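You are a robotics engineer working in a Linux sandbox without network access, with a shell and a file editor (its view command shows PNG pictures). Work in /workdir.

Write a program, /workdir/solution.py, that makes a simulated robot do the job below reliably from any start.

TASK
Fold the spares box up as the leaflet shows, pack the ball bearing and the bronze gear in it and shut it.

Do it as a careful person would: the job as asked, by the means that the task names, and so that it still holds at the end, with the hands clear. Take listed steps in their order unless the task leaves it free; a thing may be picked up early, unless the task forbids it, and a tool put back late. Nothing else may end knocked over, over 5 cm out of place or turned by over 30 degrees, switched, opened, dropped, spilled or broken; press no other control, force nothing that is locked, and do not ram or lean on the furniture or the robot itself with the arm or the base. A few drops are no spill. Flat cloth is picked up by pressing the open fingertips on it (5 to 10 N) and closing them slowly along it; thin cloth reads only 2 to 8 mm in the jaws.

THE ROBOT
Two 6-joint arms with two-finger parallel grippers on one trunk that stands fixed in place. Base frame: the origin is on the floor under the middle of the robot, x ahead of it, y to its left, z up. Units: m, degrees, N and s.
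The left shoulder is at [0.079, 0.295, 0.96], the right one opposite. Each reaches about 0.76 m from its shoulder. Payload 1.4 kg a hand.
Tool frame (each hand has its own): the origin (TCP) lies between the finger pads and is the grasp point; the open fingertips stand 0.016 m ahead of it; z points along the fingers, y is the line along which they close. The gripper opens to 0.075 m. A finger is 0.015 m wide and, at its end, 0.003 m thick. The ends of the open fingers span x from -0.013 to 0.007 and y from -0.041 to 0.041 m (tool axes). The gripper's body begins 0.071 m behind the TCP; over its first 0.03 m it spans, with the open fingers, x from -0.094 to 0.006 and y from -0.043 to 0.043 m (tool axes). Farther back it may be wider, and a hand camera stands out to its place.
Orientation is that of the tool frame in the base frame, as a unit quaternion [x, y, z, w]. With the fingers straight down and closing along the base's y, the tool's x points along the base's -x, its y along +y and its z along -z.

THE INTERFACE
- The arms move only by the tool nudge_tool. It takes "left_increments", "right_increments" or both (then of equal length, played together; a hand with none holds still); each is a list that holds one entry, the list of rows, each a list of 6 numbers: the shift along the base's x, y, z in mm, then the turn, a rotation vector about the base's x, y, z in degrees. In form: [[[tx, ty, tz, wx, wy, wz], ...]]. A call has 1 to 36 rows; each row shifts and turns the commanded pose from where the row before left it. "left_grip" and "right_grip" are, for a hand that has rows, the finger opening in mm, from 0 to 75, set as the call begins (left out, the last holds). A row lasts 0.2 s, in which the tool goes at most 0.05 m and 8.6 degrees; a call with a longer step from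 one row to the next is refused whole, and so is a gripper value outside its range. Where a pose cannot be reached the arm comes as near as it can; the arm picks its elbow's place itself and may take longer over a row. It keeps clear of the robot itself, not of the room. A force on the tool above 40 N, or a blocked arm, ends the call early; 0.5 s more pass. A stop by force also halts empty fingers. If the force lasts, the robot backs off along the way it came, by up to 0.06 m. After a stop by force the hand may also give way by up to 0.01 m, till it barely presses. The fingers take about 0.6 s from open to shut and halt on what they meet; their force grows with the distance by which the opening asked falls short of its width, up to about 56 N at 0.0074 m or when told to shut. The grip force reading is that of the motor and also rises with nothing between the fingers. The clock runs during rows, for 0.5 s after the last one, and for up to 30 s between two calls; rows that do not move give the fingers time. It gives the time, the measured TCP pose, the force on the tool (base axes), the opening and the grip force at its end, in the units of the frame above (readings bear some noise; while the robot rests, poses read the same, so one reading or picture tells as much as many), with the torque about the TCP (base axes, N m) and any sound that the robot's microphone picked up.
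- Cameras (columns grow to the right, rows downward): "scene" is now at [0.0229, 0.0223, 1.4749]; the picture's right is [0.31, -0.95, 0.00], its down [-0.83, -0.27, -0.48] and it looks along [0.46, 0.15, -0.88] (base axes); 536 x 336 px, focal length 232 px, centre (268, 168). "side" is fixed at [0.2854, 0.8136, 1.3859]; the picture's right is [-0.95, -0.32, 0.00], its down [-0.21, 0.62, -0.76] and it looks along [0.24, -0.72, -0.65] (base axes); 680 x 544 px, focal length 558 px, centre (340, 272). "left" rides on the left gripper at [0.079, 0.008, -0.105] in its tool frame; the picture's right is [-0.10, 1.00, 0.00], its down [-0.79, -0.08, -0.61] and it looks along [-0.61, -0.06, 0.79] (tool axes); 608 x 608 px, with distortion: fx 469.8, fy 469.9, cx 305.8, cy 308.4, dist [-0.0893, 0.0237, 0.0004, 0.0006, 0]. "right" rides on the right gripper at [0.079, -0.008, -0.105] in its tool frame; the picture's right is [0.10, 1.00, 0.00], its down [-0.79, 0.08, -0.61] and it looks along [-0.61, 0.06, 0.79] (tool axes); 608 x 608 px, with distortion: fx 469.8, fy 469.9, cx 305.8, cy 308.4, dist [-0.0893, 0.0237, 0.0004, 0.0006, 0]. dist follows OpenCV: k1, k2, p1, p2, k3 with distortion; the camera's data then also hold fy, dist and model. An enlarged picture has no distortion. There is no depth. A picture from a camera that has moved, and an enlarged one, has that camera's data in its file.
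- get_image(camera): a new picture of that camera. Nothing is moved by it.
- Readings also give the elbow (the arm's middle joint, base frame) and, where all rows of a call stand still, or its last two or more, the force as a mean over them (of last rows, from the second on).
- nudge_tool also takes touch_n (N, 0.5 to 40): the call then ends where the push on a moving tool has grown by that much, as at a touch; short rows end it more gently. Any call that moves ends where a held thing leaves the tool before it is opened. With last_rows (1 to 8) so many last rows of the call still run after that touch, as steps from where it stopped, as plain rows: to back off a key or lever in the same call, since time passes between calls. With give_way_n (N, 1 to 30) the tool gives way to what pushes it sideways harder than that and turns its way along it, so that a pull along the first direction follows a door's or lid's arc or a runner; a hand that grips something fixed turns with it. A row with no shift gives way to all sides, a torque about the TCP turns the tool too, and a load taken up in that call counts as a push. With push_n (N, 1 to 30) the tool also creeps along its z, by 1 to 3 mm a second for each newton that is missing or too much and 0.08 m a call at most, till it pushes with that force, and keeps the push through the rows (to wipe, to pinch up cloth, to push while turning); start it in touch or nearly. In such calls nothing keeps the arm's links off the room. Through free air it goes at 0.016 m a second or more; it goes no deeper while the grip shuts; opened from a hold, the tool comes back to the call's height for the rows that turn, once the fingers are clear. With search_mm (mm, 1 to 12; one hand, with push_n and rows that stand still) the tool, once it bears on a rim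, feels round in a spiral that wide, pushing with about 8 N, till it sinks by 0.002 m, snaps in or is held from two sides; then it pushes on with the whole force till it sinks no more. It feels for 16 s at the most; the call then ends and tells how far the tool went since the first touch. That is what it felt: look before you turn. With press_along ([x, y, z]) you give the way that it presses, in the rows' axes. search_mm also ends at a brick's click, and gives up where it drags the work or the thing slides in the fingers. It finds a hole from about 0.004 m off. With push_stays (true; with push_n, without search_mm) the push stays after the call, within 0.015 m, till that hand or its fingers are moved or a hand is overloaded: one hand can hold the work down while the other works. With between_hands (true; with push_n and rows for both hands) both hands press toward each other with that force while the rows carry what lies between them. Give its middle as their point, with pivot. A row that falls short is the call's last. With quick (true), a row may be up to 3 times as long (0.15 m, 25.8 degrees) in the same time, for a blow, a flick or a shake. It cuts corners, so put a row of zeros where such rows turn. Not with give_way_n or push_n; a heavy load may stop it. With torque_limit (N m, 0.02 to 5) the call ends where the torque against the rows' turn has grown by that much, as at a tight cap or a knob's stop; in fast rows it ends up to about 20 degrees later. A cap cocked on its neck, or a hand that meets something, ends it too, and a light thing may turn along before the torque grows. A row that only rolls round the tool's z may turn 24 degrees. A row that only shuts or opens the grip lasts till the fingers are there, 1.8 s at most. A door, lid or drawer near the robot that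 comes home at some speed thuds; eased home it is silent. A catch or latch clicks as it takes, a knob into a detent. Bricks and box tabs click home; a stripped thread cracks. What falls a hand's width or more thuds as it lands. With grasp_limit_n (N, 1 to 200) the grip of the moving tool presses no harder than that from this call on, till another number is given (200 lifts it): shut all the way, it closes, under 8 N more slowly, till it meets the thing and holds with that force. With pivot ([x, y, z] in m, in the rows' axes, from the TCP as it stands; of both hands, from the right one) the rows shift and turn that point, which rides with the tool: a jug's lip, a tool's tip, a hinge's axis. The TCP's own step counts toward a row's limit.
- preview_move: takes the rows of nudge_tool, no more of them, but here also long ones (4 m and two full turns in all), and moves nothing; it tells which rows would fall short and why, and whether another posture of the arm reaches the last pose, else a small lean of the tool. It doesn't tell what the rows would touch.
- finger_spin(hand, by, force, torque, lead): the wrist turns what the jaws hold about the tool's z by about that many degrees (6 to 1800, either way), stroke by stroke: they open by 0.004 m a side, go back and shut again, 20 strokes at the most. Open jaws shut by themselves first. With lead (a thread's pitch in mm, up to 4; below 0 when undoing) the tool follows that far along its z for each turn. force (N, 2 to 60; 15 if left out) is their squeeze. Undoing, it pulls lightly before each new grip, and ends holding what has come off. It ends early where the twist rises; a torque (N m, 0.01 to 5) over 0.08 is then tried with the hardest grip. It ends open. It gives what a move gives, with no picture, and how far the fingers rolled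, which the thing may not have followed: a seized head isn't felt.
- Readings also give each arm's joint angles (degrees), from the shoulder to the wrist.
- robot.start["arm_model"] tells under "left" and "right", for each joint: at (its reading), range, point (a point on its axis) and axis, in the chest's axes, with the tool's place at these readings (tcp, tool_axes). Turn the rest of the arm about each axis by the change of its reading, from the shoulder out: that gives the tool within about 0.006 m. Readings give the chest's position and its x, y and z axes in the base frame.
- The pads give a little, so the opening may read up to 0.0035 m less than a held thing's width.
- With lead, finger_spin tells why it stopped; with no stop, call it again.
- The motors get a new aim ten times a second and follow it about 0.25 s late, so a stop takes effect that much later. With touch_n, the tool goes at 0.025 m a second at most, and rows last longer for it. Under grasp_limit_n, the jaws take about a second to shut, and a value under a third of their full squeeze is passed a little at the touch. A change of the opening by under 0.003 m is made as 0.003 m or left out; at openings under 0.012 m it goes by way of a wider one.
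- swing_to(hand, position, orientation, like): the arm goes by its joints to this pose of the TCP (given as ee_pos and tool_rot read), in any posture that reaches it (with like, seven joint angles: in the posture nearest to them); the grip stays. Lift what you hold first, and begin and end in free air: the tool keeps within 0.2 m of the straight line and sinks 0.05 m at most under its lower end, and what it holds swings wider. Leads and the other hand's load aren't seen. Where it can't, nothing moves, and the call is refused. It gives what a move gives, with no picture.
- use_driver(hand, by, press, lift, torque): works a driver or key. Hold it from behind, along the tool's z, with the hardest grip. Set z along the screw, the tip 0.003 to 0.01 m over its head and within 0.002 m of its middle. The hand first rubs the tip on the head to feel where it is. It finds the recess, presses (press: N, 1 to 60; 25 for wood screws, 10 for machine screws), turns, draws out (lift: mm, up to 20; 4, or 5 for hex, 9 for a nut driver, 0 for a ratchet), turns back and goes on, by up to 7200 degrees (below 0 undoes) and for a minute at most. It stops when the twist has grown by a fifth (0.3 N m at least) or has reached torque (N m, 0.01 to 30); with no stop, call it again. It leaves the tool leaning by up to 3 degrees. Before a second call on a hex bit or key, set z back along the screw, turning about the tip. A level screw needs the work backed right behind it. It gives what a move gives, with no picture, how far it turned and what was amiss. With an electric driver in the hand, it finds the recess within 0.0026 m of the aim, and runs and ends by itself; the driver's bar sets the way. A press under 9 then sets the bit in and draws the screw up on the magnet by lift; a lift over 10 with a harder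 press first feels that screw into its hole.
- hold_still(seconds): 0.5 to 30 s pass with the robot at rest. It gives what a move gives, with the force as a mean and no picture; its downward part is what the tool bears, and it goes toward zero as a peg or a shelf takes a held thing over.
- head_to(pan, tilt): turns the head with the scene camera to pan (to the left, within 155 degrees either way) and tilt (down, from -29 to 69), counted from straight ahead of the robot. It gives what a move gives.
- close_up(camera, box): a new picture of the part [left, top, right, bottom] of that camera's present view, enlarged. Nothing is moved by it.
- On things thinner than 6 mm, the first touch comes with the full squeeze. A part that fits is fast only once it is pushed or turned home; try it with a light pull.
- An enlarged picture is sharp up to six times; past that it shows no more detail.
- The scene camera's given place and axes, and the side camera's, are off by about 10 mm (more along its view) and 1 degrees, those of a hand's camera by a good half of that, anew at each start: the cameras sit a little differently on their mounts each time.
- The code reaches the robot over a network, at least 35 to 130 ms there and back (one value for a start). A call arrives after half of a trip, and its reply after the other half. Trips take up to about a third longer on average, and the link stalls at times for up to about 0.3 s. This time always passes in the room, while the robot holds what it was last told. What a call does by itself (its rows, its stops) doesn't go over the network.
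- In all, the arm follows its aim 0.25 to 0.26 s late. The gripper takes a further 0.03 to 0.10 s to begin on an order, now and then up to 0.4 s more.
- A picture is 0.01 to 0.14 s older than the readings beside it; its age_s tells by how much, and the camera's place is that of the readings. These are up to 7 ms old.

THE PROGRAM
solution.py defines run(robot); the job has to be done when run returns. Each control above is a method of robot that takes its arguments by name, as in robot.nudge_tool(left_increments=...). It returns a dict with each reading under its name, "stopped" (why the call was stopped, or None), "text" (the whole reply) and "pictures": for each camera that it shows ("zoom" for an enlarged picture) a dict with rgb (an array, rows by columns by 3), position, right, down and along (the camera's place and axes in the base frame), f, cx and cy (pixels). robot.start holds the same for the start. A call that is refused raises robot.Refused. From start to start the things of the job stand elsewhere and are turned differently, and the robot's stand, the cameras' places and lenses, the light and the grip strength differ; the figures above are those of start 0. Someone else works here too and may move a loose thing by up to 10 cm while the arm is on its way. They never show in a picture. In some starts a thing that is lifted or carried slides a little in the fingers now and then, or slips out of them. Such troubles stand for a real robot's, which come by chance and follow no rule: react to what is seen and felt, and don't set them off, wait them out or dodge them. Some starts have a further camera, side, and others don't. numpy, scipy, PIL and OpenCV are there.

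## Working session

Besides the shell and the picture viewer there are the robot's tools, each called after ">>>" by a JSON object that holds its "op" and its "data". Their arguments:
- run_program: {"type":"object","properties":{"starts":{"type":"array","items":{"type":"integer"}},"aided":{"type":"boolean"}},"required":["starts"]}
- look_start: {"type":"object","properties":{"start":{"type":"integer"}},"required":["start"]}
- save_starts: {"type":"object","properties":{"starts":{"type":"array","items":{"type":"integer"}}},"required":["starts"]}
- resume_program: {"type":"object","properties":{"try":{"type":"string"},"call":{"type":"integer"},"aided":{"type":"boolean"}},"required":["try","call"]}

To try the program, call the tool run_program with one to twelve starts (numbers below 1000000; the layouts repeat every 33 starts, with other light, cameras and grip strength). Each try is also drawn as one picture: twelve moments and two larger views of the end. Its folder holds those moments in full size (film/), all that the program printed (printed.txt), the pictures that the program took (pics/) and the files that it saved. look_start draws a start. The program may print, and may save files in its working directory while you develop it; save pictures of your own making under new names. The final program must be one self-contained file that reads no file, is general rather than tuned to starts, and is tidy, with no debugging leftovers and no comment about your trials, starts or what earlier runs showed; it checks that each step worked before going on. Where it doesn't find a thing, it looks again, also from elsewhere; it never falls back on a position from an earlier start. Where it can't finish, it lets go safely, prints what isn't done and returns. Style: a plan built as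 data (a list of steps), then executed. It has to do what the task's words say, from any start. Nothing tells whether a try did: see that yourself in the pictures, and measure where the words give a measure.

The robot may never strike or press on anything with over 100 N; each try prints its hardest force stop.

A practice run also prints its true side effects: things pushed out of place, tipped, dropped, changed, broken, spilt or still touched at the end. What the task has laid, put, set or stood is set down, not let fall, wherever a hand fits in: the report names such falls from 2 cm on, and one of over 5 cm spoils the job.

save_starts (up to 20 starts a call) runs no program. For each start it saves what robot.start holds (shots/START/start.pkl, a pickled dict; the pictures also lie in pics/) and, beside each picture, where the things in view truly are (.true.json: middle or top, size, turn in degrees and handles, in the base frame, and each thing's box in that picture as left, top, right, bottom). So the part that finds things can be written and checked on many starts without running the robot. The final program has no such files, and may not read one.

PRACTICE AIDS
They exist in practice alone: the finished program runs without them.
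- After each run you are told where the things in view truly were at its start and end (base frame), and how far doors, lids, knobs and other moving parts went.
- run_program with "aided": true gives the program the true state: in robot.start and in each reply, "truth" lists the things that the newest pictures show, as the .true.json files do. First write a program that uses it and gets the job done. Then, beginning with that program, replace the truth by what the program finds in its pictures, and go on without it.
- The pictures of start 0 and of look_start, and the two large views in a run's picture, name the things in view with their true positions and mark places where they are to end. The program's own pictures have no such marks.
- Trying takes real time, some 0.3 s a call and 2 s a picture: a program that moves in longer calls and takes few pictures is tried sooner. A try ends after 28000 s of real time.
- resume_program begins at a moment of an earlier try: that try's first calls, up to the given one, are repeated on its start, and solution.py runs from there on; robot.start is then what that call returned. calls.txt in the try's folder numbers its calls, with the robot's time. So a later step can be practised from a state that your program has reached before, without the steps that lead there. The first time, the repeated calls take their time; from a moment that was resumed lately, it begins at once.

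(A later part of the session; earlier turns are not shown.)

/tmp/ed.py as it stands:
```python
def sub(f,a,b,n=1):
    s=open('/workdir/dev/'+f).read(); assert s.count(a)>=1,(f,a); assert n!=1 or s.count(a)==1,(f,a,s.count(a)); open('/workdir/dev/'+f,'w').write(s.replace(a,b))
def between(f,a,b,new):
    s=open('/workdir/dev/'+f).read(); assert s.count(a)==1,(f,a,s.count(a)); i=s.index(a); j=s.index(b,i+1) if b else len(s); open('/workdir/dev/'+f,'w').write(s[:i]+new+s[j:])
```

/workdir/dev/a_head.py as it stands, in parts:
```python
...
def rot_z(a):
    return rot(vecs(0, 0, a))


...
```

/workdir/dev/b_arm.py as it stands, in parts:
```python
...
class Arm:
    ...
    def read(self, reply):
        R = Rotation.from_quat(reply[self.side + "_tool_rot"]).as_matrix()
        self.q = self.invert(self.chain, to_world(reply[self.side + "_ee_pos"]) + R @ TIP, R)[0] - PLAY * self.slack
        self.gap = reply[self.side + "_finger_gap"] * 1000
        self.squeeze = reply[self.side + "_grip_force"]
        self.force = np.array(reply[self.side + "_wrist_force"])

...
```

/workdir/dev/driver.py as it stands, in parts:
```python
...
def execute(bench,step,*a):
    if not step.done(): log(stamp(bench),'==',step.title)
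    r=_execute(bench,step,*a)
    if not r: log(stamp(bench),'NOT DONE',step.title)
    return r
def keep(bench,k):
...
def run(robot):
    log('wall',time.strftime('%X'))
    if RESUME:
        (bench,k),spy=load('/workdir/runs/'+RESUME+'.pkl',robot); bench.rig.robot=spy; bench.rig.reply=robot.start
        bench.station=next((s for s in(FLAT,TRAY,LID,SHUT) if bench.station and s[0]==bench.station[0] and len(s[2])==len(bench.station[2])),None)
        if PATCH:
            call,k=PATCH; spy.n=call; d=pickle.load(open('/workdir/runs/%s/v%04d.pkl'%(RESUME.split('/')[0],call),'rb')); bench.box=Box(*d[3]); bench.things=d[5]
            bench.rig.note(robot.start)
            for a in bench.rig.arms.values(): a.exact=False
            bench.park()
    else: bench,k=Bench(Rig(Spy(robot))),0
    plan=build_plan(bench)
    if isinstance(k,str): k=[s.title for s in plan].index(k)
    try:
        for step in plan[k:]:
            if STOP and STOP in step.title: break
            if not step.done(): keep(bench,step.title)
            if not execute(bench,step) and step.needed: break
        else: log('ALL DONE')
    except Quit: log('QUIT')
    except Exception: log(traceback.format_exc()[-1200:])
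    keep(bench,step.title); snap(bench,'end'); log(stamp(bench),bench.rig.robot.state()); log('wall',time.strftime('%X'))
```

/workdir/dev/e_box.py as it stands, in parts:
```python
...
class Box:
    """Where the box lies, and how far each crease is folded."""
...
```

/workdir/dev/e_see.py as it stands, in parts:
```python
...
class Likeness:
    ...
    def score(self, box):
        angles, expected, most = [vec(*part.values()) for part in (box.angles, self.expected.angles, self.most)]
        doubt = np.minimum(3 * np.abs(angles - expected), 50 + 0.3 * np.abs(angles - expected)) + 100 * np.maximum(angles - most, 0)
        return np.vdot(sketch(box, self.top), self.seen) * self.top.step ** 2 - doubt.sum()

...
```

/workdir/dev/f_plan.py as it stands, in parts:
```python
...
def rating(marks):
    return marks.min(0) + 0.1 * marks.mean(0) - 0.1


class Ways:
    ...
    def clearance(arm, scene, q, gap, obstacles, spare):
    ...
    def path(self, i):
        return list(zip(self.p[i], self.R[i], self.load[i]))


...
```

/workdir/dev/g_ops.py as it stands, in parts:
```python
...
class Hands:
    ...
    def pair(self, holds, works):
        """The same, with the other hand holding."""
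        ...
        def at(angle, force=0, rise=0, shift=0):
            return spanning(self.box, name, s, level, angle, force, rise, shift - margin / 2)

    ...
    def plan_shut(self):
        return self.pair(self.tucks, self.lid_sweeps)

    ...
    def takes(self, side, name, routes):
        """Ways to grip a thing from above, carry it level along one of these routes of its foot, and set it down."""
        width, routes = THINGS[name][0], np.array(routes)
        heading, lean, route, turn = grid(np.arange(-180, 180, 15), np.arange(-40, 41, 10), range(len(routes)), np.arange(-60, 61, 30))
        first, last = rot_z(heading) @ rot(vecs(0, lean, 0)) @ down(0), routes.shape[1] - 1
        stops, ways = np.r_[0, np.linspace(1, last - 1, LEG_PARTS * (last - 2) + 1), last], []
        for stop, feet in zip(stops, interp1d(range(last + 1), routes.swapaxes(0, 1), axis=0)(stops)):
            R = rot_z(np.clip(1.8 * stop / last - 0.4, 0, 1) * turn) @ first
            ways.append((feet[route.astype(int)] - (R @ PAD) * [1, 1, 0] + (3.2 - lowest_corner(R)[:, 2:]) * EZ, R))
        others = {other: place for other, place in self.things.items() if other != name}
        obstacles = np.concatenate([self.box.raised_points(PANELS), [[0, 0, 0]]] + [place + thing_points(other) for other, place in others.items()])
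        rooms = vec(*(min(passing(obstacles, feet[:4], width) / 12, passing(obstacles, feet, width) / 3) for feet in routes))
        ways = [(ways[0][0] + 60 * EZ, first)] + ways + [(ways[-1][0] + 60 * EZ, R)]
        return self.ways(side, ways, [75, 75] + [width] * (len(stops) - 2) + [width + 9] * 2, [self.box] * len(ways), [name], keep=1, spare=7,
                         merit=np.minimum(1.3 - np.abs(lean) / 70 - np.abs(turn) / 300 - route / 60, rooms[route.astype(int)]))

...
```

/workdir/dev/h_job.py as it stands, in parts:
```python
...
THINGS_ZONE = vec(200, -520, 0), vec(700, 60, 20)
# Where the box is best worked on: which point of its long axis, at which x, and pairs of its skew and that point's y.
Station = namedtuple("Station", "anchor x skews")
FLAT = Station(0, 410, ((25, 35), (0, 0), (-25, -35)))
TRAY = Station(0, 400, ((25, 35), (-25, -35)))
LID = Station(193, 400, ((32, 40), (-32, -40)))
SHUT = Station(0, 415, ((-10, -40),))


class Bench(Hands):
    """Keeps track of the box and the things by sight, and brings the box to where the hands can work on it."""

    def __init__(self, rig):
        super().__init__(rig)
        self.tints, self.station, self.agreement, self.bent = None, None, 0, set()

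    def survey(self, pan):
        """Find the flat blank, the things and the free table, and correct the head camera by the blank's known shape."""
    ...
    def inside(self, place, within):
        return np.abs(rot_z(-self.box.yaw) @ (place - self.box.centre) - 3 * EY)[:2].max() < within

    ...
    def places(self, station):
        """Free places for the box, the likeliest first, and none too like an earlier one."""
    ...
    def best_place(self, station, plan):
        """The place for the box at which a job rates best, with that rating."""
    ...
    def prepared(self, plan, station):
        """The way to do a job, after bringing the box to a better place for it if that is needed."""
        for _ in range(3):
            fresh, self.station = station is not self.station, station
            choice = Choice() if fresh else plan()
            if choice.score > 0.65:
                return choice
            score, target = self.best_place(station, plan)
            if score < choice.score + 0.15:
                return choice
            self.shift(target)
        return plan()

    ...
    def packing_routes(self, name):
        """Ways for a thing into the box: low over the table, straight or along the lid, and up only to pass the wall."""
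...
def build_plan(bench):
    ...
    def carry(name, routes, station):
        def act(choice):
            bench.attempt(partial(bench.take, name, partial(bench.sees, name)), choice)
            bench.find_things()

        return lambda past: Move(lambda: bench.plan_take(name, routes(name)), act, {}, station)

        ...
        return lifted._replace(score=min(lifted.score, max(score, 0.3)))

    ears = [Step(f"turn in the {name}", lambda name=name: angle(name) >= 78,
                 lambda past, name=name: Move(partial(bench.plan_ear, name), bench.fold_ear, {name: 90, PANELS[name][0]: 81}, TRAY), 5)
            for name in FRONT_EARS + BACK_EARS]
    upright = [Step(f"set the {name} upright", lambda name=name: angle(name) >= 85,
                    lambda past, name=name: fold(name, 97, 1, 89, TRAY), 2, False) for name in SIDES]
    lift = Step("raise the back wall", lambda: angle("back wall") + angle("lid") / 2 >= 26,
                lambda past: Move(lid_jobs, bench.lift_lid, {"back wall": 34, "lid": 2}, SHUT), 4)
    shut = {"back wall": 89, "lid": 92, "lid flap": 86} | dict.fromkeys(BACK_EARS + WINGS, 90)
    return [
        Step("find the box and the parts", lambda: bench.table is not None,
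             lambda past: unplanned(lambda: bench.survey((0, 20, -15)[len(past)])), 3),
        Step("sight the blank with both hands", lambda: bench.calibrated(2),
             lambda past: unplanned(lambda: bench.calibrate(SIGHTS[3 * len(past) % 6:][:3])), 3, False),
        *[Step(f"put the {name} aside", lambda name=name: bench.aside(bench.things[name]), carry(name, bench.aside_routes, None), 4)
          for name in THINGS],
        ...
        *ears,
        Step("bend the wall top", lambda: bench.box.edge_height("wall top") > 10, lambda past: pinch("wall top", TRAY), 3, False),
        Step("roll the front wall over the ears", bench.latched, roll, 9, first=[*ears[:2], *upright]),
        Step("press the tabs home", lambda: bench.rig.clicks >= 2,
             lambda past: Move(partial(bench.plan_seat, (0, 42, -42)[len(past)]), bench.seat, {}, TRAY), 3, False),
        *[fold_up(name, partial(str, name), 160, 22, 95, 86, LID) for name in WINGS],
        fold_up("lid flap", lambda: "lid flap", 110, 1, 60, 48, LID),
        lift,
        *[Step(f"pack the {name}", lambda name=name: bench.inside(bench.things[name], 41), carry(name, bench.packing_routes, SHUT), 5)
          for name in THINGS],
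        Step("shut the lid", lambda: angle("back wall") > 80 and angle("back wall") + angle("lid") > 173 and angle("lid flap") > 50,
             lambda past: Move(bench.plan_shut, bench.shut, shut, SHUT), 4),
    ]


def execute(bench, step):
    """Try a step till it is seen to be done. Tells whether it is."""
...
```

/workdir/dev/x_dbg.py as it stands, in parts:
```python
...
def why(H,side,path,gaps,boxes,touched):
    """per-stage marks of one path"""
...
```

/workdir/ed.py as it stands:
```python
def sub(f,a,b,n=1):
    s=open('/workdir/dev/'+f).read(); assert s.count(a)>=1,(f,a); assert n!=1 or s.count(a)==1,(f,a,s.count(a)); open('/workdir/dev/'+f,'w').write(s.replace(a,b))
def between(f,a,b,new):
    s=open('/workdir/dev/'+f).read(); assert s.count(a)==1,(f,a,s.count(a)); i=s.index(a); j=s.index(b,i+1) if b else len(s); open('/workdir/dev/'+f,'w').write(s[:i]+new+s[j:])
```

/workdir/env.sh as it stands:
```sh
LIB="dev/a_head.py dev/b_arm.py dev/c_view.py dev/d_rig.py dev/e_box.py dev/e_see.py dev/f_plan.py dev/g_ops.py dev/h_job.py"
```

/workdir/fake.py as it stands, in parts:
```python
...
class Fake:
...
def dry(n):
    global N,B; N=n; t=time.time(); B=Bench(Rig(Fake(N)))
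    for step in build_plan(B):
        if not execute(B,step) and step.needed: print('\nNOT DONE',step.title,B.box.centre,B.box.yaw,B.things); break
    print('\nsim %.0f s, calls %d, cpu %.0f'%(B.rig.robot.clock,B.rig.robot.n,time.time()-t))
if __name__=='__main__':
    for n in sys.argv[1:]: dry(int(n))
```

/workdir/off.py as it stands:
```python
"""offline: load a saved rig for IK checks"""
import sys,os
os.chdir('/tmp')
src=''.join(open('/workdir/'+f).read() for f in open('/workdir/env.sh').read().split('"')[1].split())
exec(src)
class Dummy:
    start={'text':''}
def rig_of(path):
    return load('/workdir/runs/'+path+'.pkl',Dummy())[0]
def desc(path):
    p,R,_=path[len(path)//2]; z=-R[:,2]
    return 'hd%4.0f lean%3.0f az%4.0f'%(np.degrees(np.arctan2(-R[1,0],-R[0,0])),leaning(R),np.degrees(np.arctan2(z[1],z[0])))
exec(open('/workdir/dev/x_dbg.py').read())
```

```bash
cd /workdir; cat dev/e_box.py; sed -n 1,223p dev/b_arm.py
```

```text
# ---------------------------------------------------------------- the box

def mirrored(half):
    return half + [(-x, y) for x, y in half[::-1]]


# Panels of the flat blank: parent, a point on the crease, the direction away from the crease, and the outline.
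PANELS = {
    "base": (None, (0, 0), (1, 0), mirrored([(76.4, -76.5), (76.4, 76.6)])),
    "front wall": ("base", (0, -76.5), (0, -1), mirrored([(78, -76.5), (78, -121.6)])),
    "wall top": ("front wall", (0, -121.6), (0, -1), mirrored([(73.5, -121.6), (73.5, -128.3)])),
    "inner wall": ("wall top", (0, -128.3), (0, -1), mirrored(
        [(73.2, -128.3), (70.6, -170.2), (60, -170.2), (57, -173.2), (27, -173.2), (24, -170.2)])),
    "back wall": ("base", (0, 76.6), (0, 1), mirrored([(76, 76.6), (76, 121.6)])),
    "lid": ("back wall", (0, 121.6), (0, 1), mirrored([(72, 121.6), (72, 264.5)])),
    "lid flap": ("lid", (0, 264.5), (0, 1), mirrored([(66, 264.5), (55.1, 299)])),
}
for hand, way in (("right", 1), ("left", -1)):
    for name, parent, crease, out, shape in (
            ("side", "base", (76.4, 0), (1, 0), [(76.4, -73.2), (121.3, -73.2), (121.3, 73.2), (76.4, 73.2)]),
            ("front ear", hand + " side", (99.6, -73.2), (0, -1),
             [(79.9, -73.2), (79.9, -130.8), (109.5, -130.8), (119.3, -111), (119.3, -73.2)]),
            ("back ear", hand + " side", (99.6, 73.2), (0, 1),
             [(79.9, 73.2), (79.9, 124.9), (109.3, 124.9), (119.3, 104.9), (119.3, 73.2)]),
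            ("lid wing", "lid", (72, 192), (1, 0),
             [(72, 127.6), (81.1, 130.1), (90.1, 137.8), (99.2, 150.4), (108.4, 168), (108.4, 242.7), (72, 256.2)])):
        PANELS[hand + " " + name] = (parent, (way * crease[0], crease[1]), (way * out[0], out[1]),
                                     [(way * x, y) for x, y in shape])


class Box:
    """Where the box lies, and how far each crease is folded."""

    def __init__(self, centre, yaw, angles=None):
        self.centre, self.yaw = vec(centre[0], centre[1], 0), yaw
        self.angles = {name: 0.0 for name in PANELS} | (angles or {})

    def folded(self, angles):
        return Box(self.centre, self.yaw, self.angles | angles)

    @cached_property
    def frames(self):
        """For each panel, R and t that take its points from the flat blank to the world."""
        turns = rot(np.array([self.angles[name] * vec(out[1], -out[0], 0) for name, (_, _, out, _) in PANELS.items()]))
        frames = {"base": (rot_z(self.yaw), self.centre)}
        for (name, (parent, crease, _, _)), turn in zip(PANELS.items(), turns):
            if parent:
                (R, t), pivot = frames[parent], vec(*crease, CARD / 2)
                frames[name] = R @ turn, t + R @ (pivot - turn @ pivot)
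        return frames

    def at(self, name, *p):
        R, t = self.frames[name]
        return R @ vec(*p) + t

    def crease(self, name):
        """Origin and axes of a crease: away from it in the parent's plane, along it, and out of the parent's inner face."""
        parent, crease, out, _ = PANELS[name]
        R, t = self.frames[parent]
        return R @ vec(*crease, CARD / 2) + t, R @ np.array([[out[0], -out[1], 0], [out[1], out[0], 0], [0, 0, 1.0]])

    def panel(self, name):
        """Origin and axes of a panel: away from its crease, along it, and out of its inner face."""
        origin, axes = self.crease(name)
        return origin, axes @ rot(-self.angles[name] * EY)

    def points(self, names=PANELS):
        """Points all over these panels."""
        return np.concatenate([np.zeros((0, 3))] + [SURFACES[name] @ self.frames[name][0].T + self.frames[name][1] for name in names])

    def raised_points(self, names):
        points = self.points(names)
        return points[points[:, 2] > 2 * CARD]

    def edge_height(self, name):
        origin, axes = self.panel(name)
        return (origin + axes @ vec(span(name), 0, -CARD / 2))[2]

    def toward(self, other, share, turned_share=None):
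        """The box part of the way to where another lies, and to how it is folded."""
        turn = wrap(other.yaw - self.yaw) * (share if turned_share is None else turned_share)
        return Box(self.centre + share * (other.centre - self.centre), self.yaw + turn,
                   {name: angle + share * (other.angles[name] - angle) for name, angle in self.angles.items()})


def surface_points(outline, step=9):
    corners = np.array(outline, float)
    rim = [a + t * (b - a) for a, b in zip(corners, np.roll(corners, -1, 0))
           for t in np.linspace(0, 1, 1 + int(norm(b - a) / 6), endpoint=False)]
    low, high = corners.min(0), corners.max(0)
    inner = [(x, y) for x in np.arange(low[0] + step, high[0], 1.5 * step) for y in np.arange(low[1] + step, high[1], 1.5 * step)
             if cv2.pointPolygonTest(corners.astype(np.float32), (x, y), True) > 4]
    return np.array([(x, y, CARD / 2) for x, y in rim + inner])


def extent(name):
    """A panel's length from its crease, and its two ends along the crease."""
    _, crease, out, outline = PANELS[name]
    corners = np.array(outline) - crease
    along = corners @ [-out[1], out[0]]
    return (corners @ out).max(), along.min(), along.max()


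def span(name):
    """How far a panel's free edge is from its crease. The wall top's is that of the inner wall, between the tabs."""
    return {"inner wall": 42, "wall top": 48.7}.get(name, extent(name)[0])


def carried(name):
    """A panel and all that hang on it."""
    return [name] + [panel for child in PANELS if PANELS[child][0] == name for panel in carried(child)]


SURFACES = {name: surface_points(panel[3]) for name, panel in PANELS.items()}
THINGS = {"ball bearing": (52, 18), "bronze gear": (54, 16)}       # width and height


def thing_points(name):
    """Points round a thing's upper rim, from the middle of its foot."""
    width, height = THINGS[name]
    turns = np.arange(0, 360, 15)
    return vecs(width / 2 * cosd(turns), width / 2 * sind(turns), height)


# ---------------------------------------------------------------- arms

JOINTS = [0, 1, 3, 4, 5, 6]
TIP = vec(0, 0, 16)                    # middle of the fingertips, in the tool frame
WRIST = vec(-44, 0, -182.3)            # where the last two joints' axes meet, from the fingertips
WRIST_LINK = 74.0
MOST_LAG = 95                          # a command much farther from the tool counts as a blocked arm
SENSE = {"left": vec(-1, 1, 1, 1, 1, -1), "right": vec(1, 1, 1, 1, -1, 1)}
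MASSES = vec(0, 1.3, 1.0, 0.45, 0.4, 0.7)
# Balls (x, y, z, radius) that stand for the hand's body and camera in the tool's axes, and for the wrist in its own.
BODY_BALLS = np.array([(x, way * y, z, r) for way in (-1, 1) for x, y, z, r in
                       ((-95, 24, -83, 10), (0, 26, -78, 8), (-74, 40, -106, 8), (-20, 40, -106, 8))]
                      + [(-20, 0, -50, 12), (-44, 0, -105, 36), (-44, 0, -160, 28), (87, 0, -137, 14), (44, 0, -132, 9)], float)
WRIST_BALLS = np.array([(-8, 0, -8, 30), (25, 0, 0, 29), (73, 0, 3, 31), (68, 0, -23, 32), (4, 0, -65, 49)], float)
FOREARM_BALLS = np.array([(55, 26), (148, 27), (225, 45)], float)
RADII = np.r_[BODY_BALLS[:, 3], WRIST_BALLS[:, 3], FOREARM_BALLS[:, 1]]
WIDE_RADII = RADII + np.r_[np.zeros(len(RADII) - 3), 20, 30, 25]  # the robot keeps farther from its own forearms
STIFFNESS = vec(80, 80, 80, 10, 10, 10) * np.pi / 180 * 1000     # N mm per degree
SAG = vec(0, -0.15, -0.2, -0.05, -0.05, -0.08)                    # middle of the band in which friction holds a joint
FRICTION = vec(0.58, 0.48, 0.45, 0.8, 0.93, 0.8)                  # half its width, which grows with the joint's load
FRICTION_PER_LOAD = vec(0, 0.115, 0.1, 0, 0, 0)
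LINK_FLEX = 0.1                                                   # share of a joint's yielding that its link adds
PLAY = vec(0.16, 0.04, 0, 0.05, 0.1, 0.12)                        # how far a link trails its motor
# Error model: joint offsets, joint flex under weight, shift and tilt of the shoulder, shift and tilt of the camera.
ERROR_MEAN = np.r_[[0] * 6, 0, 0, 0.1, 0.6, 1.0, 0.5, 0, 0, 0, 0, -1.2, 0, [0] * 6]
ERROR_SIGMA = np.r_[1, 1, 1, 1.5, 2, 2, 0.01, 0.1, 0.2, 0.4, 0.4, 0.5, 12, 12, 6, 0.4, 0.4, 1.5, 5, 5, 5, 0.7, 0.7, 0.7]


class Arm:
    """Kinematics of one arm, the errors of its readings, and the state of its command."""

    def __init__(self, start, side):
        model = start["arm_model"][side]
        chest = to_world(start["chest position"])
        self.side = side
        self.q0 = np.array(model["at"])[JOINTS]
        self.limits = np.array(model["range"])[JOINTS]
        self.points = np.array(model["point"])[JOINTS] * 1000 + chest
        self.axes = unit(np.array(model["axis"])[JOINTS])
        self.spins = cross(np.eye(3), self.axes[:, None])
        self.R0 = Rotation.from_matrix(np.array(model["tool_axes"]).T).as_matrix()
        self.tip0 = np.array(model["tcp"]) * 1000 + chest + self.R0 @ TIP
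        view = View(start["pictures"][side])
        self.camera = self.R0.T @ (view.p - to_world(start[side + "_ee_pos"])) - TIP, self.R0.T @ view.R
        self.error = ERROR_MEAN.copy()
        self.sightings = []
        self.views, self.tips_seen = [], None
        self.sag = SAG.copy()
        self.slack = np.zeros(6)
        self.q = self.q0.copy()
        self.read(start)
        self.command = self.q.copy()
        self.wanted = self.q.copy()
        self.offset = np.zeros(6)
        self.trim = np.zeros(6)
        self.give = np.zeros(6)
        self.goal = None
        self.exact = True
        self.opening = self.gap

    def read(self, reply):
        R = Rotation.from_quat(reply[self.side + "_tool_rot"]).as_matrix()
        self.q = self.invert(self.chain, to_world(reply[self.side + "_ee_pos"]) + R @ TIP, R)[0] - PLAY * self.slack
        self.gap = reply[self.side + "_finger_gap"] * 1000
        self.squeeze = reply[self.side + "_grip_force"]
        self.force = np.array(reply[self.side + "_wrist_force"])

    def chain(self, q):
        """Fingertip place, tool axes, joint axes and joint places for the joint angles q."""
        change = np.radians(q - self.q0)[..., None, None]
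        turns = np.eye(3) + np.sin(change) * self.spins + (1 - np.cos(change)) * (self.spins @ self.spins)
        R, point = turns[..., 0, :, :], self.points[0]
        axes, points = np.empty((2, *q.shape, 3))
        for i, link in enumerate(np.diff(np.r_[self.points, [self.tip0]], axis=0)):
            if i:
                R = R @ turns[..., i, :, :]
            axes[..., i, :], points[..., i, :] = (R.reshape(-1, 3) @ self.axes[i]).reshape(R.shape[:-1]), point
            point = point + (R.reshape(-1, 3) @ link).reshape(R.shape[:-1])
        return point, (R.reshape(-1, 3) @ self.R0).reshape(R.shape), axes, points

    def weight_torque(self, q):
        p, R, axes, points = self.chain(q)
        centres = (points + np.roll(points, -1, -2)) / 2
        centres[..., 4, :], centres[..., 5, :] = points[..., 5, :], p + R @ [-35, 0, -100]
        beyond = np.triu(np.ones((6, 6))) * MASSES
        return dot(cross(beyond @ centres - beyond.sum(1)[:, None] * points, -0.00981 * EZ), axes)

    def true_chain(self, q, error=None, torque=None):
        """As chain, but where the arm truly is when it reads q."""
        e = self.error if error is None else error
        torque = self.weight_torque(q) if torque is None else torque
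        p, R, axes, points = self.chain(q + e[:6] + e[6:12] * torque)
        tilt, foot = rot(e[15:18]), self.points[0]
        return ((p - foot) @ tilt.T + foot + e[12:15], tilt @ R, axes @ tilt.T,
                (points - foot) @ tilt.T + foot + e[12:15])

    def pose(self):
        return self.true_chain(self.q)[:2]

    def plane_angles(self, p, R):
        """Joint angles in closed form, but for their zeros. Places in the arm's plane are complex: up + i out."""
        shoulder = self.points[1] - self.points[0]
        upper, fore = norm(np.diff(self.points[1:4], axis=0))
        wrist, fingers = p + R @ WRIST - self.points[0], R[..., 2]
        out = unit(wrist * [1, 1, 0])
        across = cross(EZ, out)
        pitch = np.arctan2(-dot(fingers, out), -fingers[..., 2]) + np.pi
        span = (wrist[..., 2] - shoulder[2] + 1j * (dot(wrist, out) - norm(shoulder[:2]))
                - WRIST_LINK * np.exp(1j * pitch))
        bend = np.arccos(np.clip((abs(span) ** 2 - upper ** 2 - fore ** 2) / (2 * upper * fore), -1, 1))
        lift = np.angle(span) - np.angle(upper + fore * np.exp(1j * bend))
        pin = cross(across, fingers)
        return np.degrees(vecs(np.arctan2(out[..., 1], out[..., 0]), lift, bend, pitch - lift - bend,
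                               np.arcsin(dot(fingers, across)), np.arctan2(-dot(pin, R[..., 1]), dot(pin, R[..., 0]))))

    def invert(self, chain, p, R, rounds=4):
        zeros = self.q0 - SENSE[self.side] * self.plane_angles(self.tip0, self.R0)
        aim_p, aim_R = p, R
        for _ in range(rounds):
            q = zeros + SENSE[self.side] * self.plane_angles(aim_p, aim_R)
            pq, Rq = chain(q)[:2]
            aim_p, aim_R = aim_p + p - pq, R @ inverse(Rq) @ aim_R
        return q, norm(p - pq)

    def margin(self, q):
        """How far a posture is from the joints' limits and from the stretched arm."""
        return np.minimum(np.minimum(q - self.limits[:, 0], self.limits[:, 1] - q).min(-1), q[..., 2] - 22)

    def solve(self, p, R, rounds=4):
        """Joint readings at which the hand truly has this pose."""
        return self.invert(self.true_chain, p, R, rounds)[0]

    def yielding(self, q, load):
        """How far the joints give way under a load (force, torque)."""
        p, _, axes, points = self.chain(q)
        return (dot(cross(axes, p[..., None, :] - points), load[..., None, :3])
                + dot(axes, load[..., None, 3:])) / STIFFNESS

    def lag(self, q, ahead):
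        """How far from the tool's centre a command lies that is so far ahead of the joints."""
        (p0, R0), (p1, R1) = self.chain(q)[:2], self.chain(q + ahead)[:2]
        return norm(p1 - p0 - (R1 - R0) @ TIP)

    def balls(self, p, R, _, points, gap=0):
        """Centres of the balls that stand for the hand's body, its camera, the wrist and the forearm of a chain."""
        wrist, bend, elbow = p + R @ WRIST, points[..., 3, :], points[..., 2, :]
        across, link = unit(cross(EZ, wrist - points[..., 0, :])), unit(wrist - bend)
        body = BODY_BALLS[:, :3] + np.sign(BODY_BALLS[:, :3]) * EY * gap / 3
        return np.concatenate([p[..., None, :] + body @ inverse(R),
                               wrist[..., None, :] + WRIST_BALLS[:, :3] @ np.stack([cross(link, across), across, link], -2),
                               bend[..., None, :] + FOREARM_BALLS[:, :1] * unit(elbow - bend)[..., None, :]], -2)

    def mount(self, error=None):
        e = self.error if error is None else error
        return self.camera[0] + e[18:21], rot(e[21:24]) @ self.camera[1]

    def camera_pose(self, q, error=None, torque=None):
        p, R = self.true_chain(q, error, torque)[:2]
        offset, turn = self.mount(error)
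        return p + R @ offset, R @ turn

    def joints_of(self, view):
        """The joint readings that belong to a picture of this arm's camera."""
        R = view.R @ self.camera[1].T
        return self.invert(self.chain, view.p - R @ self.camera[0], R)[0] - PLAY * self.slack

    def calibrate(self):
        """Fit the error model to the camera poses and fingertips seen so far."""
        torques = [self.weight_torque(q) for q, *_ in self.sightings]
        lever = self.camera[1].T @ -self.camera[0]

        def misses(e):
            out = [(e - ERROR_MEAN) / ERROR_SIGMA]
            for (q, p, R, weight), torque in zip(self.sightings, torques):
                pc, Rc = self.camera_pose(q, e, torque)
                out.append(weight @ np.r_[R.T @ (pc + Rc @ lever - p) - lever, rotvec(R.T @ Rc)])
            if self.tips_seen is not None:
                view, corners, pixels = self.tips_seen
                offset, turn = self.mount(e)
                out.append((view.pixels((corners - offset) @ turn) - pixels).ravel() / 0.6)
            return np.concatenate(out)

        self.error = least_squares(misses, self.error, x_scale=ERROR_SIGMA, loss="soft_l1", f_scale=2.5, max_nfev=8).x

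    def friction(self, q):
        return FRICTION + FRICTION_PER_LOAD * np.abs(self.weight_torque(q))

    def aim(self, q, load):
        """The command that brings the joints on to q through their friction and exerts a load (force, torque)."""
        give = self.yielding(q, load)
        step = q - self.wanted + LINK_FLEX * (give - self.give)
        share = 1 - np.exp(-np.abs(step) / (0.08 if load[2] > -8 else 0.3))
        self.offset += (self.sag + np.sign(step) * self.friction(q) - self.offset) * share
        self.slack += (np.sign(step) - self.slack) * share
        self.wanted, self.give = q, give
        ahead = self.offset + self.trim + give
        return q + ahead * min(1, MOST_LAG / (self.lag(q, ahead) + 1))

    def learn_sag(self):
        """After a free move: learn from how far the moving joints stayed behind their command."""
        self.offset = self.command - self.q
        surprise = self.offset - self.sag - np.sign(self.slack) * self.friction(self.q)
        self.sag += 0.12 * np.clip(surprise, -0.5, 0.5) * (np.abs(self.slack) > 0.95)
        self.wanted = self.q.copy()

    def correct(self, q):
        """The command that takes up the last small way to q."""
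        p, _, axes, points = self.chain(q)
        step = q - self.q
        way = np.sign(step) * (np.linalg.norm(cross(axes, p - points), axis=1) * np.radians(np.abs(step)) > 0.35)
        edge = self.sag + way * (self.friction(q) - 0.08)
        self.offset = self.command - self.q
        self.offset = np.where((edge - self.offset) * way > 0, edge, self.offset)
        self.slack = np.where(way != 0, way, self.slack)
        self.wanted = q
        return self.q + step * np.abs(way) + self.offset

    def row_to(self, command):
        (p0, R0), (p1, R1) = self.chain(self.command)[:2], self.chain(command)[:2]
        self.command = command
        return np.r_[p1 - R1 @ TIP - p0 + R0 @ TIP, rotvec(R1 @ R0.T)]
```

```bash
cd /workdir; cat > /tmp/c.py <<'E'
import os; os.environ['OMP_NUM_THREADS']='1'; os.environ['OPENBLAS_NUM_THREADS']='1'
exec(open('/workdir/off.py').read())
f,name=sys.argv[1],sys.argv[2]
B,_=rig_of(f); B.rig.robot=None; t=time.time(); ang=B.box.angles
print(f,B.table.front,B.table.end,B.things)
for yaw in (150,190,210,230,250):
    for y in (0,90):
        o=[]
        for x in (380,430,480):
            B.box=Box((x,y),yaw,ang); rs=B.packing_routes(name)
            w=B.takes('right',name,rs)
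            o.append('%5.2f c%3.0f %s %s'%(w.score[0],B.clearance(B.box),w.marks[0],desc(w.path(0))) if len(w.score) else '  -  c%3.0f'%B.clearance(B.box)+' '*40)
        print(yaw,'%3d'%y,' | '.join(o),flush=True)
print(time.time()-t)
E
(python3 /tmp/c.py 095_start40/k1103 'ball bearing' > /tmp/c1.txt &  python3 /tmp/c.py 095_start51/k0861 'bronze gear' > /tmp/c2.txt; wait); cat /tmp/c1.txt /tmp/c2.txt
```

```text
095_start40/k1103 257.0 -475.0 {'ball bearing': array([ 364., -383.,    0.]), 'bronze gear': array([ 463., -381.,    0.])}
150   0  1.10 c 27 [1.2 1.3 1.3 1.1] hd  15 lean  0 az-180 |  0.15 c 77 [0.8 1.3 1.3 0.2] hd  45 lean 20 az-135 |  0.12 c 41 [0.8 0.5 1.3 0.2] hd  45 lean 20 az-135
150  90  0.17 c 27 [0.8 1.3 1.3 0.2] hd  45 lean 20 az-135 |  0.16 c 77 [0.8 1.3 1.3 0.2] hd  45 lean 20 az-135 |  0.11 c 39 [0.7 1.  1.3 0.1] hd  45 lean 30 az-135
190   0   -  c114                                         |  0.26 c117 [0.7 0.6 1.3 0.3] hd -60 lean 20 az 120 |  0.66 c 73 [0.7 1.3 1.3 0.7] hd  15 lean 30 az-165
190  90   -  c115                                         |  0.01 c107 [0.6 1.2 1.3 0. ] hd  45 lean 30 az-135 |  0.67 c 58 [0.7 1.3 1.3 0.7] hd  15 lean 30 az-165
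210   0 -0.13 c 99 [ 1.   0.8  1.3 -0.1] hd -60 lean 20 az 120 |  0.55 c112 [0.8 1.3 1.3 0.6] hd -45 lean 30 az 135 |  0.68 c 69 [0.7 1.3 1.3 1.2] hd  15 lean 30 az-165
210  90 -0.14 c 99 [ 1.   0.2  1.3 -0.1] hd -60 lean 20 az 120 |  0.49 c 78 [0.5 1.3 1.3 0.5] hd  30 lean 40 az-150 |  0.68 c 34 [0.7 1.3 1.3 1. ] hd  15 lean 30 az-165
230   0  0.90 c 96 [0.9 1.3 1.3 0.9] hd  15 lean 20 az-165 |  0.89 c 84 [0.9 1.3 1.3 0.9] hd  15 lean 20 az-165 |  1.08 c 47 [1.2 1.3 1.3 1.1] hd  30 lean 10 az-150
230  90  0.83 c 75 [0.9 1.3 1.3 0.8] hd  15 lean 20 az-165 |  0.89 c 37 [0.9 1.3 1.3 0.9] hd  15 lean 20 az-165 |  0.89 c  2 [0.9 1.3 1.3 0.9] hd  15 lean 20 az-165
250   0  1.08 c 66 [1.1 1.3 1.3 1.1] hd  30 lean 10 az-150 |  1.23 c 42 [1.2 1.3 1.3 1.3] hd  30 lean  0 az-180 |  1.12 c 19 [1.1 1.1 1.3 1.3] hd  60 lean  0 az-180
250  90  1.08 c 44 [1.1 1.3 1.3 1.1] hd  30 lean 10 az-150 |  1.08 c  2 [1.1 1.3 1.3 1.1] hd  30 lean 10 az-150 |  0.82 c -5 [0.8 1.3 1.3 0.8] hd  30 lean 20 az-150
37.55668497085571
095_start51/k0861 307.0 -560.0 {'ball bearing': array([ 357., -430.,    0.]), 'bronze gear': array([ 438., -389.,    0.])}
150   0  0.84 c 26 [0.9 1.1 1.3 0.8] hd -75 lean 10 az 105 |  0.41 c 76 [0.9 0.4 1.3 0.6] hd  30 lean 10 az-150 |  0.38 c121 [0.8 1.1 1.3 0.4] hd  60 lean 30 az-120
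150  90  0.57 c 26 [0.9 0.6 1.3 0.6] hd  30 lean 10 az-150 |  0.38 c 76 [0.8 1.3 1.3 0.4] hd  60 lean 30 az-120 |  0.25 c126 [0.8 0.5 1.3 0.3] hd  45 lean 30 az-135
190   0   -  c115                                         |   -  c112                                         |  0.78 c114 [0.8 1.3 1.3 1.1] hd  30 lean 30 az-150
190  90   -  c115                                         |   -  c165                                         |  0.75 c164 [0.8 0.8 1.3 1.1] hd  30 lean 30 az-150
210   0   -  c 99                                         |  0.63 c128 [0.6 1.3 1.3 0.9] hd  30 lean 40 az-150 |  0.79 c149 [0.8 1.3 1.3 1.3] hd  30 lean 30 az-150
210  90   -  c 99                                         |  0.63 c149 [0.6 1.3 1.3 0.9] hd  30 lean 40 az-150 |  0.63 c148 [0.6 1.3 1.3 0.9] hd  30 lean 40 az-150
230   0  0.53 c 96 [0.5 1.3 1.3 0.9] hd  45 lean 40 az-135 |  0.80 c146 [0.8 1.3 1.3 1.3] hd  45 lean 30 az-135 |  0.95 c115 [0.9 1.3 1.3 1.3] hd  45 lean 20 az-135
230  90  0.53 c 96 [0.5 1.3 1.3 0.9] hd  45 lean 40 az-135 |  0.82 c136 [0.8 1.3 1.3 0.8] hd  -0 lean 20 az 180 |  0.92 c 92 [1.  1.3 1.3 0.9] hd  30 lean 20 az-150
250   0  1.08 c106 [1.1 1.3 1.3 1.1] hd  30 lean 10 az-150 |  1.22 c121 [1.2 1.2 1.3 1.2] hd  75 lean  0 az-180 |  1.18 c 77 [1.2 1.3 1.3 1.3] hd  45 lean 10 az-135
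250  90  1.08 c106 [1.1 1.3 1.3 1.2] hd  30 lean 10 az-150 |  0.91 c 99 [0.9 1.3 1.3 0.9] hd  60 lean 20 az-120 |  0.90 c 55 [0.9 1.1 1.3 0.9] hd  45 lean 20 az-135
32.27415132522583
```

```bash
cd /workdir; python3 - <<'E'
exec(open('/workdir/ed.py').read())
sub('g_ops.py','1.3 - np.abs(lean) / 70 - np.abs(turn) / 300 - route / 60','1.3 - np.abs(lean) / 100 - np.abs(turn) / 400 - route / 120')
E
cat > /tmp/c.py <<'E'
import os; os.environ['OMP_NUM_THREADS']='1'; os.environ['OPENBLAS_NUM_THREADS']='1'
exec(open('/workdir/off.py').read())
f,name=sys.argv[1],sys.argv[2]
B,_=rig_of(f); B.rig.robot=None; t=time.time(); ang=B.box.angles
for yaw in eval(sys.argv[3]):
    for y in (-20,40):
        o=[]
        for x in (415,450,485):
            B.box=Box((x,y),yaw,ang); rs=B.packing_routes(name)
            w=B.takes('right',name,rs)
            o.append('pack %5.2f shut %5.2f'%(w.score[0] if len(w.score) else -9,B.plan_shut().score))
        print(yaw,'%3d'%y,' | '.join(o),flush=True)
print(time.time()-t)
E
(python3 /tmp/c.py 095_start40/k1103 'bronze gear' '(192,217)' > /tmp/c1.txt &  python3 /tmp/c.py 095_start40/k1103 'bronze gear' '(205,230)' > /tmp/c2.txt; wait); cat /tmp/c1.txt /tmp/c2.txt
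```

```text
192 -20 pack -0.02 shut -0.10 | pack  0.63 shut -0.11 | pack  0.89 shut -9.00
192  40 pack  0.08 shut  0.94 | pack  0.40 shut  0.94 | pack  0.89 shut  0.63
217 -20 pack  0.49 shut -9.00 | pack  0.81 shut -9.00 | pack  0.81 shut -9.00
217  40 pack  0.49 shut -9.00 | pack  0.81 shut -9.00 | pack  0.81 shut -9.00
41.213868379592896
205 -20 pack  0.36 shut -0.21 | pack  0.76 shut -9.00 | pack  0.89 shut -9.00
205  40 pack  0.32 shut  0.87 | pack  0.76 shut -0.25 | pack  0.89 shut -9.00
230 -20 pack  0.81 shut -9.00 | pack  0.79 shut -9.00 | pack  0.95 shut -9.00
230  40 pack  0.81 shut -9.00 | pack  0.82 shut -9.00 | pack  0.89 shut -9.00
42.82066059112549
```

```bash
cd /workdir; python3 - <<'E'
exec(open('/workdir/ed.py').read())
between('h_job.py','# Where the box is best worked on','class Bench','''# Where the box is best worked on: which point of its long axis, at which x, and pairs of its skew and that point's y.
# To a binding station the box is brought even if the first job could be done where it lies.
Station = namedtuple("Station", "anchor x skews binding", defaults=(True,))
FLAT = Station(0, 410, ((25, 35), (0, 0), (-25, -35)))
TRAY = Station(0, 400, ((25, 35), (-25, -35)))
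LID = Station(193, 400, ((32, 40), (-32, -40)))
LIFT = Station(0, 430, ((-10, -40),))
PACK = Station(0, 480, ((-10, -40), (-35, -20)), False)
SHUT = Station(0, 430, ((-10, -40),), False)


''')
sub('h_job.py','fresh, self.station = station is not self.station, station','fresh, self.station = station.binding and station is not self.station, station')
sub('h_job.py','{"back wall": 34, "lid": 2}, SHUT)','{"back wall": 34, "lid": 2}, LIFT)')
sub('h_job.py','carry(name, bench.packing_routes, SHUT)','carry(name, bench.packing_routes, PACK)')
sub('driver.py','for s in(FLAT,TRAY,LID,SHUT)','for s in(FLAT,TRAY,LID,LIFT)')
E
sed -n 1,10p dev/h_job.py | tail -5; sed -n 14,20p dev/h_job.py
cat > fk.py <<'E'
"""planning-only dry run from a k-file: python3 fk.py kfile step"""
import sys; args=sys.argv[1:]; sys.argv=['x']
__name__='fk'; exec(open('/workdir/fake.py').read())
for f in args[1:]:
    B,_=rig_of(f); B.rig.robot=Fake(0); B.station=LID; t=time.time(); plan=build_plan(B)
    print('\n',f,B.box.centre,B.box.yaw,B.table.front,B.things)
    for step in plan[[s.title for s in plan].index(args[0]):]:
        _t=Bench.take
        def tk(s,name,sees,c,_t=_t): print('take:%.2f'%c.score,desc(c.path),end=' '); _t(s,name,sees,c)
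        Bench.take=tk
        ok=execute(B,step); Bench.take=_t
        if not ok and step.needed: print('\nNOT DONE',step.title,B.box.centre,B.box.yaw,B.things); break
    print('\ncpu %.0f'%(time.time()-t))
E
for s in 78 35 40 51; do grep -B1 -A3 "== raise" runs/095_start$s/log.txt | cut -c1-120; done
```

```text
LATCHED = {"front wall": 89, "wall top": 92, "inner wall": 86} | dict.fromkeys(SIDES + FRONT_EARS, 89)
THINGS_ZONE = vec(200, -520, 0), vec(700, 60, 20)
# Where the box is best worked on: which point of its long axis, at which x, and pairs of its skew and that point's y.
# To a binding station the box is brought even if the first job could be done where it lies.
Station = namedtuple("Station", "anchor x skews binding", defaults=(True,))
LIFT = Station(0, 430, ((-10, -40),))
PACK = Station(0, 480, ((-10, -40), (-35, -20)), False)
SHUT = Station(0, 430, ((-10, -40),), False)


class Bench(Hands):
    """Keeps track of the box and the things by sight, and brings the box to where the hands can work on it."""
1030 2143 w2562    box (480 144 155) d(18.8 8.7 -0.6) RBE 98/98 LBE 93/93? FLAP 48/51 RW 92/95 LW 98/95 ag 0.65 1.2s
1030 2143 w2562 == raise the back wall
1030 2143 w2603    place 0.76 (475 105 192) 41s
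1030 2143 w2603   > slide  1.28 L hd -90 lean  1 az-180 
1041 2195 w2646    box (473 104 193) d(18.0 8.1 -0.6) RBE 100/98 LBE 94/93 FLAP 47/51 RW 92/95 LW 97/95? ag 0.63 0.7s
 994 2058 w2628    box (320 202 206) d(15.6 -10.1 0.1) RBE 96/91 LBE 100/98 FLAP 50/50? RW 97/98? LW 96/94? ag 0.63 1.2s
 994 2058 w2628 == raise the back wall
 994 2058 w2667    place 0.80 (475 105 192) 39s
 994 2058 w2667   > slide  1.28 L hd -73 lean  1 az-163 
1004 2110 w2702    box (472 109 193) d(15.5 -9.8 0.4) RBE 96/91? LBE 100/98? FLAP 45/50 RW 96/98 LW 96/94? ag 0.55 0.7s
1073 2380 w2842    box (478 144 154) d(1.7 9.4 -0.3) RBE 98/97 LBE 92/90? TOP 92/86 IW 86/94 FLAP 55/56 RW 95/96 LW 98/9
1073 2380 w2842 == raise the back wall
1073 2380 w2845    place 0.89 (415 35 192) 2s
1073 2380 w2845   > slide  1.28 L hd -90 lean  1 az 180 
1085 2408 w2865    box (418 36 193) d(0.7 10.4 -0.4) RBE 98/97 LBE 91/90? TOP 92/85 IW 86/94 FLAP 53/56 RW 95/96 LW 98/9
 823 1762 w2133    box (487 150 153) d(5.9 -7.7 0.4) RBE 94/92 LBE 100/98? FLAP 50/50 RW 97/99 LW 98/97 ag 0.63 1.3s
 823 1762 w2133 == raise the back wall
 823 1762 w2176    place 0.84 (385 35 218) 42s
 823 1762 w2176   > slide  1.28 L hd -74 lean  1 az-164 
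 833 1815 w2220    box (392 34 218) d(8.6 -9.2 0.5) RBE 99/92 LBE 102/98? FLAP 39/50! RW 97/99 LW 99/97? ag 0.58 0.8s
```

```bash
cd /workdir; (python3 fk.py 'pack the ball bearing' 095_start51/k0861 095_start78/k1061 > /tmp/c1.txt 2>&1 & python3 fk.py 'pack the ball bearing' 095_start40/k1103 095_start35/k1086 > /tmp/c2.txt 2>&1; wait); cat /tmp/c1.txt /tmp/c2.txt
```

```text
 095_start51/k0861 [413.2 -30.6   0. ] 167.10000000000002 307.0 {'ball bearing': array([ 357., -430.,    0.]), 'bronze gear': array([ 438., -389.,    0.])}

 [place 0.91 (475 35 218) 7s] slide:1.28R tk_ball_bear:0.91R take:0.91 hd  -0 lean 20 az 180 tk_bronze_ge:1.01R take:1.01 hd  45 lean 30 az-135 
 [place 0.38 (400 35 218) 46s] slide:1.28R 
 [place 0.38 (400 35 218) 48s] shut:0.38R 
cpu 113

 095_start78/k1061 [474.4 104.    0. ] 192.7 267.0 {'ball bearing': array([ 339., -409.,    0.]), 'bronze gear': array([ 442., -387.,    0.])}
tk_ball_bear:0.71R take:0.71 hd  30 lean 40 az-150 
 [place 0.89 (505 35 192) 5s] slide:1.21L 
 [place 0.89 (505 -35 192) 21s] slide:1.21R 
 [place 0.86 (505 35 192) 5s] slide:1.21R tk_bronze_ge:0.45R take:0.45 hd  15 lean 30 az-165 
 [place 0.63 (520 35 192) 44s] shut:0.63R 
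cpu 86

 095_start40/k1103 [418.8  34.3   0. ] 192.39999999999995 257.0 {'ball bearing': array([ 364., -383.,    0.]), 'bronze gear': array([ 463., -381.,    0.])}

 [place 0.96 (475 35 218) 5s] slide:1.28R tk_ball_bear:0.96R take:0.96 hd  -0 lean 20 az 180 
 [place 0.93 (505 -35 192) 28s] slide:1.28R 
 [place 0.89 (505 35 192) 5s] slide:1.21R 
 [place 0.93 (505 -35 192) 22s] slide:1.21R tk_bronze_ge:0.36R take:0.36 hd  15 lean 30 az-165 
 [place 0.94 (430 35 192) 2s] slide:1.28R shut:0.94R 
cpu 81

 095_start35/k1086 [455.4  64.    0. ] 164.49999999999997 222.0 {'ball bearing': array([428.,  56.,   3.]), 'bronze gear': array([ 473., -388.,    0.])}

 [place 0.95 (475 35 192) 1s] slide:1.15L tk_bronze_ge:0.79R take:0.79 hd  15 lean 30 az-165 shut:0.68R 
cpu 4
```

```bash
cd /workdir; python3 - <<'E'
exec(open('/workdir/ed.py').read())
between('h_job.py','    def best_place','    def shift','''    def best_place(self, station, plan):
        """The place for the box, with what is in it, at which a job rates best, and that rating."""
        here, things, best = self.box, self.things, (-9, self.box)
        packed = {name: (place - here.centre) @ rot_z(here.yaw) for name, place in things.items() if self.inside(place, 70)}
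        try:
            for self.box in list(islice(self.places(station), 24)):
                self.things = things | {name: self.box.at("base", *place) for name, place in packed.items()}
                best = max(best, (plan().score, self.box), key=lambda pair: pair[0])
                if best[0] > 0.85:
                    break
        finally:
            self.box, self.things = here, things
        return best

''')
E
cat > /tmp/c.py <<'E'
import os; os.environ['OMP_NUM_THREADS']='1'; os.environ['OPENBLAS_NUM_THREADS']='1'
exec(open('/workdir/off.py').read())
B,_=rig_of('095_start40/k1103'); B.rig.robot=None; t=time.time(); ang=B.box.angles; bx=float(sys.argv[1])
for x,y,yaw in ((475,35,192),(505,35,192),(475,35,218),(475,105,192),(430,-35,-12),(430,-35,12)):
    B.box=Box((x,y),yaw,ang); B.things['ball bearing']=B.box.at('base',bx,2,3); rs=B.packing_routes('bronze gear')
    w=B.takes('right','bronze gear',rs)
    print(bx,x,y,yaw,len(rs),'%5.2f %s %s'%(w.score[0],w.marks[0],desc(w.path(0))) if len(w.score) else '-',flush=True)
    if (x,yaw)==(505,192) and len(w.score):
        p=w.path(0); print([np.round((q[0]-B.box.centre)@rot_z(yaw)).tolist() for q in p[2:-2:7]]); why(B,'right',p[-5:],[54,54,54,63,63],[B.box]*5,['bronze gear'])
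E
(python3 /tmp/c.py 30 > /tmp/c1.txt &  python3 /tmp/c.py -30 > /tmp/c2.txt; wait); cat /tmp/c1.txt /tmp/c2.txt
```

```text
30.0 475 35 192 10  0.71 [0.9 1.3 1.3 0.7] hd  -0 lean 40 az-180
30.0 505 35 192 10  0.97 [1.  1.3 1.3 1. ] hd  -0 lean 30 az-180
[[126.0, 399.0, 32.0], [148.0, 290.0, 32.0], [148.0, 40.0, 32.0], [148.0, 40.0, 66.0], [-32.0, 2.0, 66.0]]
   0 q [ 41.  47.  76.  30. 110.  31.] table 108(8) room 149(4) fin 82 | f12 b57 r112(12)
   1 q [ 40.  53.  65.  35. 109.  30.] table 108(8) room 126(4) fin 82 | f12 b58 r97(11) | f12 b339 r399(11)
   2 q [ 40.  60.  51.  41. 109.  29.] table 108(8) room 104(4) fin 82 | f12 b57 r86(11) | f12 b349 r391(20)
   3 q [ 40.  64.  56.  32. 109.  29.] table 51(8) room 83(4) fin 25 | f12 b20 r36(11) | f12 b349 r376(20)
   4 q [ 40.  60.  50.  42. 109.  29.] table 111(8) room 105(4) fin 85 | f12 b60 r89(11)
30.0 475 35 218 10  0.85 [0.8 1.3 1.3 1. ] hd  15 lean 30 az-165
30.0 475 105 192 10  0.81 [0.8 1.3 1.3 0.9] hd   0 lean 40 az-180
30.0 430 -35 -12 2  1.23 [1.2 1.3 1.3 1.3] hd  15 lean 10 az-165
30.0 430 -35 12 2  1.23 [1.2 1.3 1.3 1.3] hd  15 lean 10 az-165
-30.0 475 35 192 10  0.36 [0.8 1.3 1.3 0.4] hd -30 lean 30 az 150
-30.0 505 35 192 10  0.36 [1.  1.3 1.3 0.4] hd  -0 lean 30 az-180
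[[126.0, 399.0, 32.0], [148.0, 290.0, 32.0], [148.0, 40.0, 32.0], [148.0, 40.0, 66.0], [28.0, 2.0, 66.0]]
   0 q [ 44.  39.  90.  25. 111.  34.] table 108(8) room 114(11) fin 82 | f12 b70 r133(12)
   1 q [ 43.  43.  84.  28. 110.  33.] table 108(8) room 130(11) fin 82 | f12 b63 r123(12) | f12 b328 r402(10)
   2 q [ 43.  46.  77.  30. 110.  33.] table 108(8) room 145(11) fin 82 | f12 b57 r115(12) | f12 b337 r406(11)
   3 q [ 43.  52.  81.  21. 110.  33.] table 51(8) room 138(4) fin 25 | f8 b15 r68(12) | f12 b337 r384(10)
   4 q [ 43.  46.  77.  31. 110.  33.] table 111(8) room 145(11) fin 85 | f12 b59 r118(12)
-30.0 475 35 218 10  0.33 [0.9 1.3 1.3 0.3] hd  30 lean 30 az-150
-30.0 475 105 192 10  0.37 [0.8 1.3 1.3 0.4] hd -30 lean 30 az 150
-30.0 430 -35 -12 2  1.15 [1.1 1.3 1.3 1.3] hd   0 lean 10 az 180
-30.0 430 -35 12 2  1.23 [1.2 1.3 1.3 1.3] hd  15 lean 10 az-165
```

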